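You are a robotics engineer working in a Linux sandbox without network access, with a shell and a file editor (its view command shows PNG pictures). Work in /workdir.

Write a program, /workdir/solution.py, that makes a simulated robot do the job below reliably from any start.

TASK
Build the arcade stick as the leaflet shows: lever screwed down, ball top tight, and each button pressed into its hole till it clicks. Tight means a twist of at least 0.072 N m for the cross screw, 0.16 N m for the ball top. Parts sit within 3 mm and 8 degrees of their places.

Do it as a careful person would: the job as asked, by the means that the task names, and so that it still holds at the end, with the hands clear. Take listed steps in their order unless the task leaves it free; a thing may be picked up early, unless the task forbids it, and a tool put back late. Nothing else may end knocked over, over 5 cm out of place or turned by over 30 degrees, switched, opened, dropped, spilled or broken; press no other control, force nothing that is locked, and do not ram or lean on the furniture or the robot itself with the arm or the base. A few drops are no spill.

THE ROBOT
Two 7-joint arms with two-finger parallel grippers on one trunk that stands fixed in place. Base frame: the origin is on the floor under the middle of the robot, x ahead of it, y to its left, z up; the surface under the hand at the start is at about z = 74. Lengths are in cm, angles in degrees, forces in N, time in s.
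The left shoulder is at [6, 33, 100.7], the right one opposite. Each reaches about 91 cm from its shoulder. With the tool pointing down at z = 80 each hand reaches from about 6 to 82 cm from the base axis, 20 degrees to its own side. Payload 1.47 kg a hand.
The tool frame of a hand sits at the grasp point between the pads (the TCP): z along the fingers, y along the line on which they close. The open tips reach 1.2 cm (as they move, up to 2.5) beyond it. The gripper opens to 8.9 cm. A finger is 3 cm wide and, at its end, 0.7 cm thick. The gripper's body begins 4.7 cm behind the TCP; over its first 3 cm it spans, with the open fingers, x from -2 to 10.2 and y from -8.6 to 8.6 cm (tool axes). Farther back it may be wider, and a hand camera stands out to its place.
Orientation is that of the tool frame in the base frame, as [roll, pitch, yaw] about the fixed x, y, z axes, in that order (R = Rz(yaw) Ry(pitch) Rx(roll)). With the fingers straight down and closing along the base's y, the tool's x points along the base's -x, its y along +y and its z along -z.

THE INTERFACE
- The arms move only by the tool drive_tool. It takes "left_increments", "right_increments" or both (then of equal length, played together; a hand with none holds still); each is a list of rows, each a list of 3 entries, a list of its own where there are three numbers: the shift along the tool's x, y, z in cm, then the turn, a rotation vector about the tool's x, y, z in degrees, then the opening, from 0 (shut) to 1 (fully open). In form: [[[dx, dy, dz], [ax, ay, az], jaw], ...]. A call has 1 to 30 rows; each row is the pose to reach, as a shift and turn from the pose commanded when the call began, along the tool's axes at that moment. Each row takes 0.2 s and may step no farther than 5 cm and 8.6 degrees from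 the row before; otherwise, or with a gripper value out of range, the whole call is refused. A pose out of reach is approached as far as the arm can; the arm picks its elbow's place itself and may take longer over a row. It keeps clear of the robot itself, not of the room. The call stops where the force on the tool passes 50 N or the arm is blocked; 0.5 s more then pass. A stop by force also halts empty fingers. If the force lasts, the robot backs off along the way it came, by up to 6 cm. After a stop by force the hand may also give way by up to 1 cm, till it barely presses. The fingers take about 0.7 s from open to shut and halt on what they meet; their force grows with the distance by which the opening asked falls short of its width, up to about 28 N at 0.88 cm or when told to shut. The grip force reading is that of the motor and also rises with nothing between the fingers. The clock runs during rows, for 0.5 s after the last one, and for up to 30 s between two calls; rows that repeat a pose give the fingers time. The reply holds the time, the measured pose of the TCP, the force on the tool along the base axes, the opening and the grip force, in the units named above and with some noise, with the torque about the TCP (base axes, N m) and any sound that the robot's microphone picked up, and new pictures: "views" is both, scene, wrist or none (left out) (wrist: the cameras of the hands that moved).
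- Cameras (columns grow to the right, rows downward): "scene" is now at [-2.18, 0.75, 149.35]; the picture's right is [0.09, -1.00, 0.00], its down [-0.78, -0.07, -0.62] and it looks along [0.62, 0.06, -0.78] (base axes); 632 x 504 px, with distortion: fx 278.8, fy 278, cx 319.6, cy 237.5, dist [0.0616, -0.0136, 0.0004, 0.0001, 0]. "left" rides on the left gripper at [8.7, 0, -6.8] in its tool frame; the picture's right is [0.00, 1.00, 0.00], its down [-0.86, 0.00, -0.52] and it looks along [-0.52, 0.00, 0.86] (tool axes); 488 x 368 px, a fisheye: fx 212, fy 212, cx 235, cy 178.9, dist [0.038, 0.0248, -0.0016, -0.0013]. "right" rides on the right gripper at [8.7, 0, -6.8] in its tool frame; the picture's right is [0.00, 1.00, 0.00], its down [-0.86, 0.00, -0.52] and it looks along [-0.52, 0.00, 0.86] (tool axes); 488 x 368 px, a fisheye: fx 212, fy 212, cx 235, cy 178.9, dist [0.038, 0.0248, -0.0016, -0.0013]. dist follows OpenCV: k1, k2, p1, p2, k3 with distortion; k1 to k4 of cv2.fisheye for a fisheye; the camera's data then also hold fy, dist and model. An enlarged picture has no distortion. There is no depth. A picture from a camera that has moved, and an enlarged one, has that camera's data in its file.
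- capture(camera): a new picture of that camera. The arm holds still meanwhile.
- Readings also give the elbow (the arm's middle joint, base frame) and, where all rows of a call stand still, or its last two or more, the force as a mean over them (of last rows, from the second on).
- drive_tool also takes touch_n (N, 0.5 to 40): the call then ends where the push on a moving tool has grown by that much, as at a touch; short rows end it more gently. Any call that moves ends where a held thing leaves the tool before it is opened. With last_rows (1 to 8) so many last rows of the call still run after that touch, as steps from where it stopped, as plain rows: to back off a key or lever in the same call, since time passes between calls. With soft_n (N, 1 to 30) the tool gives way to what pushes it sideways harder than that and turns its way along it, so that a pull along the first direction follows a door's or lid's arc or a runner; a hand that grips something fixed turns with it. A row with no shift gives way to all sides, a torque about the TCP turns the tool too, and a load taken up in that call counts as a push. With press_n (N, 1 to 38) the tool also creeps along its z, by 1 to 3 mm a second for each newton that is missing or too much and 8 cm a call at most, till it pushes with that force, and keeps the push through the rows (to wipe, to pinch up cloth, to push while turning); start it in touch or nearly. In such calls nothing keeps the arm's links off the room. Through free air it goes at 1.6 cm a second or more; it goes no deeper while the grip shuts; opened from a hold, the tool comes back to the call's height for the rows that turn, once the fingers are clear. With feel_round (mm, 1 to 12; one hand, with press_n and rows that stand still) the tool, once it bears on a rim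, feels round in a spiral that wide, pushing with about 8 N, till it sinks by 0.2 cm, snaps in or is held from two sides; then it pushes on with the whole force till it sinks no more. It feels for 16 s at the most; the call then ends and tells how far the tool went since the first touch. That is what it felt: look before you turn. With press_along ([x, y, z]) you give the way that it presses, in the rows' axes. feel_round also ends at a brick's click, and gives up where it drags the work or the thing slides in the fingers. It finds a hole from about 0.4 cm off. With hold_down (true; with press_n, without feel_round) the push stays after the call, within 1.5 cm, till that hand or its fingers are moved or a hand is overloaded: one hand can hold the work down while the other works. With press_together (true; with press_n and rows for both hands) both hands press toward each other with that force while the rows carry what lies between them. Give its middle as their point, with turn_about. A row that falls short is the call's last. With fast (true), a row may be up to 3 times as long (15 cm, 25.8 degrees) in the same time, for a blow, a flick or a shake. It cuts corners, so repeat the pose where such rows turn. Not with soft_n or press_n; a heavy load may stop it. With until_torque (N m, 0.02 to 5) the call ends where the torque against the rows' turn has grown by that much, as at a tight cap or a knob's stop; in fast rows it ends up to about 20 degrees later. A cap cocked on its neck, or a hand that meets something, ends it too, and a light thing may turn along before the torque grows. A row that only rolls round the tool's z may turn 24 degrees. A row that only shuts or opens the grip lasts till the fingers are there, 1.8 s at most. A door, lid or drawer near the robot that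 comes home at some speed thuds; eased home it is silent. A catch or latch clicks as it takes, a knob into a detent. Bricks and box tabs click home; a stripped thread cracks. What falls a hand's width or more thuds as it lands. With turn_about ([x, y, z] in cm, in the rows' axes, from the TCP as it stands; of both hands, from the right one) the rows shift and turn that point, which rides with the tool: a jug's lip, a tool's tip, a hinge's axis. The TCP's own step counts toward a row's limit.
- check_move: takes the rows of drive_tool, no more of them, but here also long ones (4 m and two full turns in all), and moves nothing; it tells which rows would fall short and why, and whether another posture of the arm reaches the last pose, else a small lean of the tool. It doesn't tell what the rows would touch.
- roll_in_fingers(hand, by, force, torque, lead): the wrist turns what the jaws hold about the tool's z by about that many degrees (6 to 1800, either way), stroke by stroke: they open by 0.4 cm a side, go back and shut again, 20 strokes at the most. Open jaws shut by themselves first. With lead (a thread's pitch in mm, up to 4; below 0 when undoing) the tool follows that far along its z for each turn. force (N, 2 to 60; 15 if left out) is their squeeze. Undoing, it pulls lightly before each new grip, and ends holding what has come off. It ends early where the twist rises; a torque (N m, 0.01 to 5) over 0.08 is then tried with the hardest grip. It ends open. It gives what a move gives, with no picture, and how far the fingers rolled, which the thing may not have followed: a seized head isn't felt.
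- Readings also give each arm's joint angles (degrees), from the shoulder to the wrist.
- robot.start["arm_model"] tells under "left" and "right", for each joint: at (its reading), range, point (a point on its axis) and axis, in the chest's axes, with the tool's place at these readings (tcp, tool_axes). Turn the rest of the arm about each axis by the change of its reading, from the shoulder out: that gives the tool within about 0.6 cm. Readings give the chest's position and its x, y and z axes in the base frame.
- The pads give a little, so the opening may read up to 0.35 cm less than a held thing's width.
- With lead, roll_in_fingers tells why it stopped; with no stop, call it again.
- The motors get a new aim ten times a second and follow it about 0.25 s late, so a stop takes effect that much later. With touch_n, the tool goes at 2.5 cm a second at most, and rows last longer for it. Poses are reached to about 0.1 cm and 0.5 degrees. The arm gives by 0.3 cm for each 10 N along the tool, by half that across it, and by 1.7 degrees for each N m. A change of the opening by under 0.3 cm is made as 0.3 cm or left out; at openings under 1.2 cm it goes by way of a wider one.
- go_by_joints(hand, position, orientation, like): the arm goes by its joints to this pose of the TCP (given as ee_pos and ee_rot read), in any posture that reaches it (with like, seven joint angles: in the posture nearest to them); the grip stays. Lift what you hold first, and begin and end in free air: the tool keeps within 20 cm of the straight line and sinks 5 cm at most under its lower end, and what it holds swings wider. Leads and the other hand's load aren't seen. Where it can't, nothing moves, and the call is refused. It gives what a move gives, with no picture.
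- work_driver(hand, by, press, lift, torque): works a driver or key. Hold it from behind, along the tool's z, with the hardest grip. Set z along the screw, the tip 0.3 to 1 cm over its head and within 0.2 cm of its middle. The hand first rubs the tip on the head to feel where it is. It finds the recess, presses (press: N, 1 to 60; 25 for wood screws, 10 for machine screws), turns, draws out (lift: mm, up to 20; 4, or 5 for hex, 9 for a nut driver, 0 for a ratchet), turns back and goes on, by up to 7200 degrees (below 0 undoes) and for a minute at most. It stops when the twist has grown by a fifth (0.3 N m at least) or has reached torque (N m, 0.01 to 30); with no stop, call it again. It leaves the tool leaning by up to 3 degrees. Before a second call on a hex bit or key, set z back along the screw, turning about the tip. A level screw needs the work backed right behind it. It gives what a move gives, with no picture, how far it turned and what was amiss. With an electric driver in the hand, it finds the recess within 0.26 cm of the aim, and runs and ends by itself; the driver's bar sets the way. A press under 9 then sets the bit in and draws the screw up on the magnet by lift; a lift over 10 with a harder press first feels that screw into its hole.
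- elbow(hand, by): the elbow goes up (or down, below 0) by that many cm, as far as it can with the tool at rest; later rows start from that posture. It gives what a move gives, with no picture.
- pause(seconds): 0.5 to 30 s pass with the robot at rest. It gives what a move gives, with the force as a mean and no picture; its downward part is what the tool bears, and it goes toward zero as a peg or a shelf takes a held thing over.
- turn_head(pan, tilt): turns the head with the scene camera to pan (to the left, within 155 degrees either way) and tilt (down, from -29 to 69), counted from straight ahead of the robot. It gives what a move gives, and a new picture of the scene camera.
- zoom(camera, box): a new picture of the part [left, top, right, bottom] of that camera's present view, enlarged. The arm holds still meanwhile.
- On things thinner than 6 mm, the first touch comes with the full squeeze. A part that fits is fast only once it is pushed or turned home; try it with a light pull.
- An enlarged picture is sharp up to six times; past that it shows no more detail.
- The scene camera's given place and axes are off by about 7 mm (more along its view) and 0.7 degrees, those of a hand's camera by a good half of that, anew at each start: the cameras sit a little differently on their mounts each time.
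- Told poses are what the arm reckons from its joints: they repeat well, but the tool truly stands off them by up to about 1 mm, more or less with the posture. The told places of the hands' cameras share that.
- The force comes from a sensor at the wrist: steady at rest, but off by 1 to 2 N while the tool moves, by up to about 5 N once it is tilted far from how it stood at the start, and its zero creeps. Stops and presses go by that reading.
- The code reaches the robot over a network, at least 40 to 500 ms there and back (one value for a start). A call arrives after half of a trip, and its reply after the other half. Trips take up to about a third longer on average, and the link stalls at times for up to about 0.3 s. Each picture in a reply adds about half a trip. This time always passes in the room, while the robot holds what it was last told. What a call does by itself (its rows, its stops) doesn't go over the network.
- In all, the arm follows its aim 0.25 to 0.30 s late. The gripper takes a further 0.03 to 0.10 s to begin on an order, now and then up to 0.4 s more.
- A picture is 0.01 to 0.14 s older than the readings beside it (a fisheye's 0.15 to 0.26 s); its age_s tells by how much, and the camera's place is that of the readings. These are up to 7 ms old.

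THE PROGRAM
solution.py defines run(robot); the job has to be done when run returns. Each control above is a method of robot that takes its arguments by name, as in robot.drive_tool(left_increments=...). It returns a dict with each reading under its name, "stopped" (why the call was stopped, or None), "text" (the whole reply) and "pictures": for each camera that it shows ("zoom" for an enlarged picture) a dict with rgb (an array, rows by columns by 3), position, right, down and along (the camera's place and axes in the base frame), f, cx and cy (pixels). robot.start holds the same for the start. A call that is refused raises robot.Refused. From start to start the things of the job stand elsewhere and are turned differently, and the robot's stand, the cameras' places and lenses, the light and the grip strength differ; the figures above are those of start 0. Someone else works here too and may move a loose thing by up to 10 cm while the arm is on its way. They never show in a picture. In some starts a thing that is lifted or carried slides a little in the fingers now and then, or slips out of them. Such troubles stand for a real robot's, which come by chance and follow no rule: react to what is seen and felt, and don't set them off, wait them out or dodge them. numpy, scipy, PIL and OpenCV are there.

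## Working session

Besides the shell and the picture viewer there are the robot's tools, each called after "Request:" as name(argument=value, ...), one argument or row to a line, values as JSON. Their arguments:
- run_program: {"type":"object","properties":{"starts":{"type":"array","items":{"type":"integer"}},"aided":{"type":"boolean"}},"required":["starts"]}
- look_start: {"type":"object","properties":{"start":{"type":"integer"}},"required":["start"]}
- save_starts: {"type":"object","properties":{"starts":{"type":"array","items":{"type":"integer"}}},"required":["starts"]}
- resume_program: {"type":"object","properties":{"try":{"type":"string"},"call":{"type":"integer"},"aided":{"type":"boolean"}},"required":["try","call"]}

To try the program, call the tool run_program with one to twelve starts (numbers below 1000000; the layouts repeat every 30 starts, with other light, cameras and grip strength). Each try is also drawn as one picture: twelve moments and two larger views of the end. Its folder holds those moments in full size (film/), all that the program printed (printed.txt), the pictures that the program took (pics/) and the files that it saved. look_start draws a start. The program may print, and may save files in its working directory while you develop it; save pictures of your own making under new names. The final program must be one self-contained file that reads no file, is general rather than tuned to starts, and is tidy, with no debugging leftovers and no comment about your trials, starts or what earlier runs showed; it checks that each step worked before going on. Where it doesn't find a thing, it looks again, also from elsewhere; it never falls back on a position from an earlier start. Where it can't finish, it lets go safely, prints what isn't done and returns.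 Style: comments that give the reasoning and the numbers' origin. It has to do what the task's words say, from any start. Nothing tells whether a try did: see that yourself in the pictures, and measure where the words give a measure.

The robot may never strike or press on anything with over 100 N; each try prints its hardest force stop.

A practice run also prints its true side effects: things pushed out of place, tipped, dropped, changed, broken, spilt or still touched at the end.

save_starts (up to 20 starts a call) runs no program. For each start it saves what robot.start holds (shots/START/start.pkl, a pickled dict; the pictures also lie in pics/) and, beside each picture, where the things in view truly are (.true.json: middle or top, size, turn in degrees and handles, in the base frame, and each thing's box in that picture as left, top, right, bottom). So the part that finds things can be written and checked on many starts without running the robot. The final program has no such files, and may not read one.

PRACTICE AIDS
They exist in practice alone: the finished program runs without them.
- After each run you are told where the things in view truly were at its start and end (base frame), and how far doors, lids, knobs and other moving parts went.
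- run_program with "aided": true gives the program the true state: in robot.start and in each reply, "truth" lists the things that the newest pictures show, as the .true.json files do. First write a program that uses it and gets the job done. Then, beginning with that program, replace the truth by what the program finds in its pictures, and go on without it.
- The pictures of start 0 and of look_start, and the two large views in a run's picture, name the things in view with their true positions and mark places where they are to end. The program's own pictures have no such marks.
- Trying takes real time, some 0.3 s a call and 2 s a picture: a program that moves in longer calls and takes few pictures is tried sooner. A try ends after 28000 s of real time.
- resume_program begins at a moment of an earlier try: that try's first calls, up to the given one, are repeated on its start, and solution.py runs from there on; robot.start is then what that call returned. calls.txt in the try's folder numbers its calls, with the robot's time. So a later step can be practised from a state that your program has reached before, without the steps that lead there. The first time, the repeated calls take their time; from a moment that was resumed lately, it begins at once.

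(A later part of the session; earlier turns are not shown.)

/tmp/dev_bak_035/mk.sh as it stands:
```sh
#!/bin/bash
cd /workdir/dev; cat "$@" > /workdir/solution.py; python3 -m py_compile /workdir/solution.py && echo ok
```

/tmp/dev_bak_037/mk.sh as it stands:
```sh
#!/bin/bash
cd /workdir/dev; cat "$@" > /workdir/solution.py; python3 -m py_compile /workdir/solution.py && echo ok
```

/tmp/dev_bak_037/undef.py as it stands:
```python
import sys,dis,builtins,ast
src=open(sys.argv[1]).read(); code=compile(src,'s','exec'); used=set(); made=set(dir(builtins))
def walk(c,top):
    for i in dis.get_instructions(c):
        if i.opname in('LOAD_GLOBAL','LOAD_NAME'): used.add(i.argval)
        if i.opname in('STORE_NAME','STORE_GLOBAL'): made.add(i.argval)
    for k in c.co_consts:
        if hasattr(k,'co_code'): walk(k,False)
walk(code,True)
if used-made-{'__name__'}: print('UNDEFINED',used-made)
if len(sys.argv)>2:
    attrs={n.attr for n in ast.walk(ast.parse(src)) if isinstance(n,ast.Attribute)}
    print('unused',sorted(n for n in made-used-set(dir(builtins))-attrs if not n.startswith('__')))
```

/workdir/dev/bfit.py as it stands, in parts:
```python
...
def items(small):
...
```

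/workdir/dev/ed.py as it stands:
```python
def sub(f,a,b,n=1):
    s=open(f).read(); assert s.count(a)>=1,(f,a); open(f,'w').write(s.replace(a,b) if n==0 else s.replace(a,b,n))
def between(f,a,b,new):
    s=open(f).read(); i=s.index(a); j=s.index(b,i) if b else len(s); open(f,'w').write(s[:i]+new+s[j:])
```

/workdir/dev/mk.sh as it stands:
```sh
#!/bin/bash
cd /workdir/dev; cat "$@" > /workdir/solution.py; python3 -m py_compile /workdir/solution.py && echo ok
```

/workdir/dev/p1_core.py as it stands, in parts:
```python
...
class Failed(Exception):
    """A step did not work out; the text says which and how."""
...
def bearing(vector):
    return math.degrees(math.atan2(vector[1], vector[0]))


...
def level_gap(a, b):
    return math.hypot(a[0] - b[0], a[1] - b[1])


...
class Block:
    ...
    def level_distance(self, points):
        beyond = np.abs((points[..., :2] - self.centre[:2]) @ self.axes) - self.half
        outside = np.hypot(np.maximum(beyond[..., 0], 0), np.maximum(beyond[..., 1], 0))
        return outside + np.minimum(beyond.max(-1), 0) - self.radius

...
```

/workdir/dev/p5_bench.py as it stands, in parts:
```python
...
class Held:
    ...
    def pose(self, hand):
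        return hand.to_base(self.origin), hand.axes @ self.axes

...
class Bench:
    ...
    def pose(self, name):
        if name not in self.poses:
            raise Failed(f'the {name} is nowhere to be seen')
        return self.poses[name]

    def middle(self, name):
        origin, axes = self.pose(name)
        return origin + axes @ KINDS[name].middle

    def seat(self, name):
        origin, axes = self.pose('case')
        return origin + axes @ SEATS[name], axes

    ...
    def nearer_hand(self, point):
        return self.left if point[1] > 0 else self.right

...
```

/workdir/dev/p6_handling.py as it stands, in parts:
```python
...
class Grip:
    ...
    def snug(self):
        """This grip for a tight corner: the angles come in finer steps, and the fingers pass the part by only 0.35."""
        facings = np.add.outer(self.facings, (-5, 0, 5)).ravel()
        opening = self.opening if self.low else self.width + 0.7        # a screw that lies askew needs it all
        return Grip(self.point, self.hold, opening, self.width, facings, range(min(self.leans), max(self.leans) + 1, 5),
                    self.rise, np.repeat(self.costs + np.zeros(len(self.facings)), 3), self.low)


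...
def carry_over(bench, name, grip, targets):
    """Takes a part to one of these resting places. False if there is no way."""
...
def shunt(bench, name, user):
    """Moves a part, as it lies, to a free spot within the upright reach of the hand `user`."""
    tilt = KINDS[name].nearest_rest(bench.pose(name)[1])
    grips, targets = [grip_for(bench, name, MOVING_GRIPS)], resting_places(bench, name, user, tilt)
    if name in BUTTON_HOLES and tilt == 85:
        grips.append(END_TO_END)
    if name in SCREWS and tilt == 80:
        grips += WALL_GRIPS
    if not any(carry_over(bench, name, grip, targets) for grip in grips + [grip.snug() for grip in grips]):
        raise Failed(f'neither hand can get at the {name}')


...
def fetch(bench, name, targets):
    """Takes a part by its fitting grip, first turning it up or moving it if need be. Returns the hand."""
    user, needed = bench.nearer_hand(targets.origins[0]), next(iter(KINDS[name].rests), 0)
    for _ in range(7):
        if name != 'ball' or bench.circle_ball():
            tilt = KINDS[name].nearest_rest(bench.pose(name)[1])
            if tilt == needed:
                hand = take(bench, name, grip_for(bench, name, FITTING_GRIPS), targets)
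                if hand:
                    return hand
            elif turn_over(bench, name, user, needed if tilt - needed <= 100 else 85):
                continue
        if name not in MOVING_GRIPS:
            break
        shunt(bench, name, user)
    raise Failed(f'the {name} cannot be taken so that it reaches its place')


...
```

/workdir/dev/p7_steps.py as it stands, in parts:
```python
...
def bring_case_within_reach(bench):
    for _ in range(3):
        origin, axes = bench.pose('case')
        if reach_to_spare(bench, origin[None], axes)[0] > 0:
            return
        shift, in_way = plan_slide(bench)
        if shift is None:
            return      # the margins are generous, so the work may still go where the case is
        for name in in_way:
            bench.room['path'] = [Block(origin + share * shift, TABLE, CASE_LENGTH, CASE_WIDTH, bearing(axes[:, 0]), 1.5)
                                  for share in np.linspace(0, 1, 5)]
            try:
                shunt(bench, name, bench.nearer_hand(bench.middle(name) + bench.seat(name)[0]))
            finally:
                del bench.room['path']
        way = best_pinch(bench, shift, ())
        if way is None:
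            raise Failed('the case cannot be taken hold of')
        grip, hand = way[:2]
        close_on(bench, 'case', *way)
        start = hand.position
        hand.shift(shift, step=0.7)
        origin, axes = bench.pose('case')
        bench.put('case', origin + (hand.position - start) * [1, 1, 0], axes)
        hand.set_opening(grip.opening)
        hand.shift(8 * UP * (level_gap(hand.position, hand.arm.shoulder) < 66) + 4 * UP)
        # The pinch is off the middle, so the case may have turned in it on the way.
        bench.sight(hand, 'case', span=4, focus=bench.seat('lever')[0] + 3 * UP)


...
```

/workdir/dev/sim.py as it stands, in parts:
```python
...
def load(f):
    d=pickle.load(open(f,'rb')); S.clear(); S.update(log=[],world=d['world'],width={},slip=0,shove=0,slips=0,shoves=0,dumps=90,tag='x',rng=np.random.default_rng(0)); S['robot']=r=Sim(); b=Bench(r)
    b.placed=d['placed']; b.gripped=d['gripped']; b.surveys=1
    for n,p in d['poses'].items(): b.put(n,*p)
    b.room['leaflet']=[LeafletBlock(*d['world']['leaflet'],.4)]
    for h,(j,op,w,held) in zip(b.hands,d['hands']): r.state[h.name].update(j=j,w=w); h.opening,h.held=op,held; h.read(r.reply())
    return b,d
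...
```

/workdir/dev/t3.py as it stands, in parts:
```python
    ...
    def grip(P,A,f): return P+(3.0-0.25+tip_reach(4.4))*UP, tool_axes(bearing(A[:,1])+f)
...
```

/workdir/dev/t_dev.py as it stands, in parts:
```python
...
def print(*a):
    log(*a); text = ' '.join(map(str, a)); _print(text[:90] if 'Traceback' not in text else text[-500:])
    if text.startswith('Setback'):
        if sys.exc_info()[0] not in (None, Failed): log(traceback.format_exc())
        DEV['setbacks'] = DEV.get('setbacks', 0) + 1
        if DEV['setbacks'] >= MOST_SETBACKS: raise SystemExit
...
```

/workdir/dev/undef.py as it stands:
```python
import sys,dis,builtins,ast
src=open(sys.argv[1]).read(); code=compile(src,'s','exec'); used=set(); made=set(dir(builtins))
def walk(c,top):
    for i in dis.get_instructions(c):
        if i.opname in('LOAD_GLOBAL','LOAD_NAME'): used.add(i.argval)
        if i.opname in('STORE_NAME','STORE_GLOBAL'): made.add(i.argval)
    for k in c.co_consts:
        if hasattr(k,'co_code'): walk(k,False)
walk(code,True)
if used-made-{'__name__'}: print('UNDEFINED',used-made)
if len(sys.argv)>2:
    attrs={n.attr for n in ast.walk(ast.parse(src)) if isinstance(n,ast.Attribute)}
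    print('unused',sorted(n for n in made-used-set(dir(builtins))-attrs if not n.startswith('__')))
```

```bash
cd /workdir/dev && cat sim.py; cat s.sh
```

```text
"""Kinematic dry run: real planning, stubbed perception and contact. usage: sim.py mode seed layouts..."""
exec(open("/workdir/dev/lib.py").read())
import time, traceback, copy
WORLDS=pickle.load(open('/workdir/dev/worlds.pkl','rb'))
ST=pickle.load(open(sorted(glob.glob('/workdir/shots/*/start.pkl'))[0],'rb'))
S=dict()
def say(*a): S['log'].append(f"[{S['robot'].calls}] "+' '.join(map(str,a)))
class Sim:
    class Refused(Exception): pass
    def __init__(s):
        s.start=ST; s.calls=0; s.rows=0; s.state={}
        for n in ('left','right'):
            arm=Arm(ST['arm_model'][n],np.array(ST['chest position'])); s.state[n]=dict(arm=arm,j=np.array(ST[n+'_joint angles'],float),w=FULL_OPEN)
        s.start={**ST,**s.reply()}
    def fk(s,n):
        st=s.state[n]; R,t=st['arm'].links(st['j']); return R[0,6]@st['arm'].tcp+t[0,6],R[0,6]@st['arm'].tool
    def reply(s,**k):
        r=dict(stopped=None,text='',heard='')
        for n,st in s.state.items():
            p,A=s.fk(n); r.update({n+'_ee_pos':p,n+'_ee_rot':Rotation.from_matrix(A).as_euler('xyz',degrees=True),n+'_joint angles':st['j'].copy(),n+'_width':st['w'],n+'_force':np.zeros(3)})
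        r.update(k); return r
    def pause(s,**k): s.calls+=1; return s.reply()
    def check_move(s,**k): s.calls+=1; return dict(text='')
    def drive_tool(s,**k):
        s.calls+=1; n='left' if 'left_increments' in k else 'right'; st=s.state[n]; p,A=s.fk(n); rows=k[n+'_increments']; hand=getattr(S['bench'],n)
        last=np.zeros(3),np.eye(3)
        for d,a,jaw in rows:
            if np.linalg.norm(d-last[0])>5.001 or np.linalg.norm(turn_of(last[1].T@turn(a)))>8.61: raise s.Refused('row too long')
            last=np.array(d),turn(a)
        for d,a,jaw in rows:
            s.rows+=1; goal=p+A@d
            if S.get('press') is not None and goal[2]<S['press'] and 'touch_n' in k: return s.reply(stopped='touch')
            j,short=st['arm'].solve(st['j'],goal,A@turn(a),4)
            if short[0]>.05: j,short=st['arm'].solve(j,goal,A@turn(a),25)
            st['j']=j[0]; st['w']=max(jaw*FULL_OPEN,S['width'].get(n,0))
            if jaw*FULL_OPEN>S['width'].get(n,99)+.3: S['width'].pop(n)
            if short[0]>.4: say('short',n,j[0].round()); return s.reply(text='out of reach')
            if hand.held and hand.held.name not in('driver',) and len(rows)>6 and 'touch_n' not in k and S['rng'].random()<S['slip'] and S['slips']<3 and hand.held.name!='lever':
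                S['slips']+=1; s.read_into(hand); drop(hand.held.name,hand.held.pose(hand)[0]); S['width'].pop(n,0); st['w']=0
                return s.reply(stopped='it has left the tool')
        return s.reply(heard='snap' if 'press_n' in k and 'feel_round' not in k else '')
    def read_into(s,hand): hand.read(s.reply())
    def go_by_joints(s,hand,like,**k): s.calls+=1; s.state[hand]['j']=np.array(like); return s.reply()
    def work_driver(s,**k): s.calls+=1; return s.reply(stopped='twist',heard='click')
    def roll_in_fingers(s,hand,**k): s.calls+=1; S['width'].pop(hand,0); return s.reply(stopped='twist')
def true_room(skip):
    r=Room(); r['leaflet']=[LeafletBlock(*S['world']['leaflet'],0)]
    for n,p in S['world'].items():
        if n in KINDS and n not in skip: r[n]=KINDS[n].blocks(*p)
    return r
def drop(name,place):
    rng,kind=S['rng'],KINDS[name]; room=true_room([name])
    for _ in range(200):
        spread=4 if name in SCREWS or name=='washer' else 8
        p=at_height(place+rng.normal(size=3)*spread,TABLE); gaps={n:min(b.level_distance(p) for b in bs) for n,bs in room.items()}
        on=gaps['case']<-1.5
        if on: p[2]=CASE_TOP; gaps.pop('case')
        if min(gaps.values())>min(kind.size,1.6)+.1 and 30<p[0]<92 and (not on or all(level_gap(p,S['bench'].seat(n)[0])>3 for n in BUTTON_HOLES)): break
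    tilt={'washer':0,'ball':int(rng.choice([0,30,60,90,120,150]))}.get(name, 80 if name in SCREWS else int(rng.choice([0,85,85,85,180,180])))
    S['world'][name]=kind.resting(p,rng.uniform(0,360),tilt); say('DROP',name,p.round(1),tilt)
def shove(name):
    rng,kind=S['rng'],KINDS[name]; room=true_room([name]); o,A=S['world'][name]
    for _ in range(200):
        p=o+heading(rng.uniform(0,360))*rng.uniform(5,10)
        if min(b.level_distance(p) for b in room.blocks())>kind.size+1.5 and min(level_gap(p,h.arm.shoulder) for h in S['bench'].hands)<82 and p[0]>32:
            S['world'][name]=p,turn(rng.uniform(-20,20)*UP)@A; say('SHOVE',name,p.round(1)); return
def look(self,point,radius):
    S['robot'].calls+=2; v=View.__new__(View); v.eye=self.eyes(self.hand.position,self.hand.axes) if self.hand else None; return v
Camera.look=look
def sight(self,hand,name,span=1.0,focus=None):
    S['robot'].calls+=2; self.pose(name)
    if name in MOVING_GRIPS and name!='washer' and S['rng'].random()<S['shove'] and S['shoves']<3: S['shoves']+=1; shove(name)
    if name=='case': S['world']['case']=self.poses['case']
    o,A=S['world'][name]
    if level_gap(o+A@KINDS[name].middle,self.middle(name))>span+.5: raise Failed(f'the {name} is not where it was')
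    if name!='driver' and KINDS[name].nearest_rest(A)%180==0 and not KINDS[name].period or name=='ball': A=self.poses[name][1]
    self.put(name,o,A)
Bench.sight=sight
def sight_held(self,hand): S['robot'].calls+=2
Bench.sight_held=sight_held
def seen_seated(self,hand,name): S['robot'].calls+=2; return level_gap(S['world'][name][0],self.seat(name)[0])<.6
Bench.seen_seated=seen_seated
def inspect(self,name,place,span=1.2):
    self.put(name,*S['world'][name]); hand=self.nearer_hand(place); eye=None; n=0
    while n<2 and self.peer(hand,name,eye): eye=hand.camera.look(0,0).eye; n+=1
    if not n: self.forget(name); say('INSPECT no view',name,place.round(1))
    return n>0
Bench.inspect=inspect
def survey(self):
    if not self.surveys: self.room['unknown']=[Block((50,0),97,60,160),Block((100,0),101,40,160)]
    for h in self.hands:
        if not h.rest(): say('REST FAILED',h.name)
    n=sum(map(len,self.scan(FIRST_SCAN+SECOND_SCAN if self.surveys else FIRST_SCAN).values())); say('survey views',n)
    held=[h.held.name for h in self.hands if h.held]; self.room.pop('unknown',None)
    self.room['leaflet']=[LeafletBlock(*S['world']['leaflet'],.4)]
    for n in KINDS:
        if n not in self.placed and n not in held: self.put(n,*S['world'][n])
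    if 'driver' not in held:
        hand=self.nearer_hand(self.middle('driver'))
        if not self.peer(hand,'driver'): raise Failed('the driver cannot be looked at')
        self.green_side=self.pose('driver')[1][:,1]
    self.surveys+=1
    for n in KINDS:
        if n not in self.placed and n not in held and (n in SCREWS+('red','ball') or tilt_of(S['world'][n][1])>30): self.inspect(n,self.middle(n))
Bench.survey=survey
def ball_axes(looks): return S['world']['ball'][1] if tilt_of(S['world']['ball'][1])>25 else np.eye(3)
def search(view,solid,poses,*a): return 1,*poses[0]
def settle(views,solid,o,A,*a): return o,A,1
_close=close_on
def close_on(bench,name,grip,hand,lean,k):
    so=hand.set_opening
    def shut(w):
        if w==0: S['width'][hand.name]=grip.width
        return so(w)
    hand.set_opening=shut
    try: _close(bench,name,grip,hand,lean,k)
    except NoWay: say('noway',name,hand.name,lean,hand.arm.polar(*bench.gripped[-1]).round()); dump('noway'); raise
    finally: del hand.set_opening
    say('grip',name,hand.name[0],'lean',lean,'reach',round(level_gap(hand.position,hand.arm.shoulder)))
_part=Hand.part_with
def part_with(self):
    name=self.held.name; o,A=self.held.pose(self); b=S['bench']; slipped=self.width<.1; r=_part(self)
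    if slipped: return r
    if name=='driver': S['world'][name]=at_height(o,DRIVER_TIP),A
    elif level_gap(o,b.seat(name)[0])<1.0: S['world'][name]=b.seat(name)
    else:
        kind=KINDS[name]; tilt=80 if name in SCREWS else kind.nearest_rest(A)
        S['world'][name]=kind.resting(b.floor(o+A@kind.centre),bearing(A[:,1])-90,tilt); say('set',name,o.round(1),tilt)
    return r
Hand.part_with=part_with
_press=press_button
def press_button(bench,name):
    S['press']=(bench.seat(name)[0]+(BUTTON_HEIGHT+tip_reach(0))*UP)[2]
    try: _press(bench,name)
    finally: S['press']=None
def dump(tag):
    b=S['bench']; S['dumps']+=1
    pickle.dump(dict(poses=b.poses,placed=b.placed,world=S['world'],gripped=b.gripped,last=S.get('last'),hands=[(h.joints,h.opening,h.width,h.held) for h in b.hands]),open(f"/tmp/sim/{S['tag']}_{S['dumps']}_{tag}.pkl",'wb'))
_travel=Hand.travel
def travel(self,p,A,sink=0): S['last']=self.name,p,A; return _travel(self,p,A,sink)
Hand.travel=travel
_rest=Hand.rest
def rest(self):
    far=self.position[0]>35; r=_rest(self)
    if not r: say('REST FAILED',self.name,self.joints.round(),self.position.round())
    elif far and self is S['bench'].hands[0] and 0: say('rest')
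    return r
Hand.rest=rest
_init=Bench.__init__
def init(self,robot): _init(self,robot); S['bench']=self
Bench.__init__=init
_print=print
def print(*a):
    say(*a)
    if str(a[0]).startswith('Setback'):
        if sys.exc_info()[0] not in (Failed,NoWay,WouldNotGoIn): say(traceback.format_exc())
        if 'slipped' not in a[0] and 'not where' not in a[0]: dump('setback')
def one(layout,seed,slip,shv):
    S.clear(); S.update(log=[],world=copy.deepcopy(WORLDS[layout]),width={},rng=np.random.default_rng(seed*100+layout),slip=slip,shove=shv,slips=0,shoves=0,dumps=0,tag=f'{layout}_{seed}')
    if layout in (10,15,21): o,A=S['world']['ball']; S['world']['ball']=o,tipped(S['rng'].uniform(0,360),60)
    S['robot']=Sim(); t=time.time()
    try: run(S['robot'])
    except Exception: say('CRASH',traceback.format_exc())
    open(f"/tmp/sim/{S['tag']}.log",'w').write('\n'.join(S['log'])+'\n')
    odd=[l for l in S['log'] if any(k in l for k in ('Setback','CRASH','noway','short','FAILED','Not done','INSPECT','Still')) and 'slipped' not in l and 'not where it was' not in l]
    _print(S['tag'],'OK' if any('is built' in l for l in S['log']) else 'FAIL',S['robot'].calls,f'{time.time()-t:.0f}s',f"slips {S['slips']} shoves {S['shoves']}",' | '.join(l[:100] for l in odd[:7]),flush=True)
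def load(f):
    d=pickle.load(open(f,'rb')); S.clear(); S.update(log=[],world=d['world'],width={},slip=0,shove=0,slips=0,shoves=0,dumps=90,tag='x',rng=np.random.default_rng(0)); S['robot']=r=Sim(); b=Bench(r)
    b.placed=d['placed']; b.gripped=d['gripped']; b.surveys=1
    for n,p in d['poses'].items(): b.put(n,*p)
    b.room['leaflet']=[LeafletBlock(*d['world']['leaflet'],.4)]
    for h,(j,op,w,held) in zip(b.hands,d['hands']): r.state[h.name].update(j=j,w=w); h.opening,h.held=op,held; h.read(r.reply())
    return b,d
if __name__=='__main__':
    os.makedirs('/tmp/sim',exist_ok=True); seed=int(sys.argv[1])
    for k in sys.argv[2:]: one(int(k),seed,*((0,0) if seed==0 else (.004,.1)))
#!/bin/bash
cd /workdir/dev; (echo "__name__='x'; exec(open('sim.py').read()); print=_print"; sed -n '/^def why/,$p' fake.py; cat) > _snip2.py; OMP_NUM_THREADS=1 python3 _snip2.py
```

```bash
cd /workdir/dev && grep -E "DROP|SHOVE" /tmp/sim/7_7.log /tmp/sim/17_7.log; ls /tmp/sim | grep -E "^(7|17)_7"; ./s.sh <<'E'
for f in sorted(glob.glob('/tmp/sim/7_7_1_*.pkl')+glob.glob('/tmp/sim/17_7_1_*.pkl')):
    b,d=load(f); o,A=b.pose('second screw'); c=b.middle('second screw')
    print(f,c.round(1),round(bearing(A[:,2])),{n:round(float(min(x.level_distance(c) for x in bs)),1) for n,bs in b.room.items() if n!='second screw' and min(x.level_distance(c) for x in bs)<10}, b.pose('case')[0].round(1), round(bearing(b.pose('case')[1][:,0])))
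E
```

```text
/tmp/sim/7_7.log:[131] SHOVE lever [49.2 10.2 74. ]
/tmp/sim/7_7.log:[313] DROP first screw [42.4 -9.7 74. ] 80
/tmp/sim/7_7.log:[546] DROP second screw [48.3  5.1 74. ] 80
/tmp/sim/17_7.log:[229] DROP second screw [57.8 -4.8 74. ] 80
17_7.log
17_7_1_setback.pkl
17_7_2_setback.pkl
17_7_3_setback.pkl
17_7_4_setback.pkl
17_7_5_setback.pkl
7_7.log
7_7_1_setback.pkl
7_7_2_setback.pkl
7_7_3_setback.pkl
7_7_4_setback.pkl
7_7_5_setback.pkl
/tmp/sim/17_7_1_setback.pkl [57.8 -4.9 74.4] 107 {'case': 3.4, 'yellow': 1.6, 'pink': 5.2} [61.5 13.  79.2] -90
/tmp/sim/7_7_1_setback.pkl [48.2  5.2 74.4] -62 {'case': 1.3, 'lever': 5.9} [ 54.  -10.8  79.2] -91
```

```bash
cd /workdir/dev && grep -n "shunt" p?_*.py t_dev.py sim.py && python3 - <<'E'
from ed import *
sub('p6_handling.py','''    """Moves a part, as it lies, to a free spot within the upright reach of the hand `user`."""''',
'''    """Moves a part, as it lies, to a free spot within the upright reach of the hand `user`. False if there is no way."""''')
sub('p6_handling.py','''    if not any(carry_over(bench, name, grip, targets) for grip in grips + [grip.snug() for grip in grips]):
        raise Failed(f'neither hand can get at the {name}')
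''','''    return any(carry_over(bench, name, grip, targets) for grip in grips + [grip.snug() for grip in grips])
''')
sub('p6_handling.py','''        if name not in MOVING_GRIPS:
            break
        shunt(bench, name, user)
''','''        # It is moved to a better place; if no hand can get at it, the nearest loose part that is in the way.
        gaps = {other: level_gap(bench.middle(other), bench.middle(name))
                for other in MOVING_GRIPS if other in bench.poses and other not in bench.placed}
        if not any(shunt(bench, other, user) for other in sorted(gaps, key=gaps.get) if gaps[other] < 9):
            break
''')
sub('p7_steps.py','''                shunt(bench, name, bench.nearer_hand(bench.middle(name) + bench.seat(name)[0]))
''','''                if not shunt(bench, name, bench.nearer_hand(bench.middle(name) + bench.seat(name)[0])):
                    raise Failed(f'the {name} cannot be moved out of the way of the case')
''')
E
OMP_NUM_THREADS=1 python3 sim.py 7 17; grep -v "^.* grip" /tmp/sim/17_7.log | head -20
```

```text
p6_handling.py:251:def shunt(bench, name, user):
p6_handling.py:291:        shunt(bench, name, user)
p7_steps.py:73:                shunt(bench, name, bench.nearer_hand(bench.middle(name) + bench.seat(name)[0]))
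17_7 OK 1015 35s slips 3 shoves 0 
[40] survey views 8
[95] set lever [36.  -9.  73.7] 0
[112] set green [42.   3.  73.7] 0
[164] set first screw [36.2 -5.6 74.2] 80
[229] DROP second screw [57.8 -4.8 74. ] 80
[229] Setback: the second screw has slipped out of the fingers.
[307] survey views 18
[354] set yellow [36.  -9.  73.7] 0
[369] set second screw [41.7 14.8 74.2] 80
[511] set ball [42.  15.  75.4] 0
[594] DROP grey [82.8 12.4 74. ] 85
[594] Setback: the grey has slipped out of the fingers.
[672] survey views 18
[708] DROP grey [44.6 18.3 74. ] 0
[708] Setback: the grey has slipped out of the fingers.
[786] survey views 18
[1013] The arcade stick is built.
```

```bash
cd /workdir/dev && ./mk.sh p?_*.py; python3 undef.py /workdir/solution.py 1; wc -l /workdir/solution.py; awk 'length>135' /workdir/solution.py | wc -l; rm -rf /tmp/bak_c11; mkdir /tmp/bak_c11; cp p?_*.py /tmp/bak_c11; df -h /workdir | tail -1
```

```text
ok
unused ['run']
2381 /workdir/solution.py
2
/dev/vda        252G   11G   71G  14% /
```

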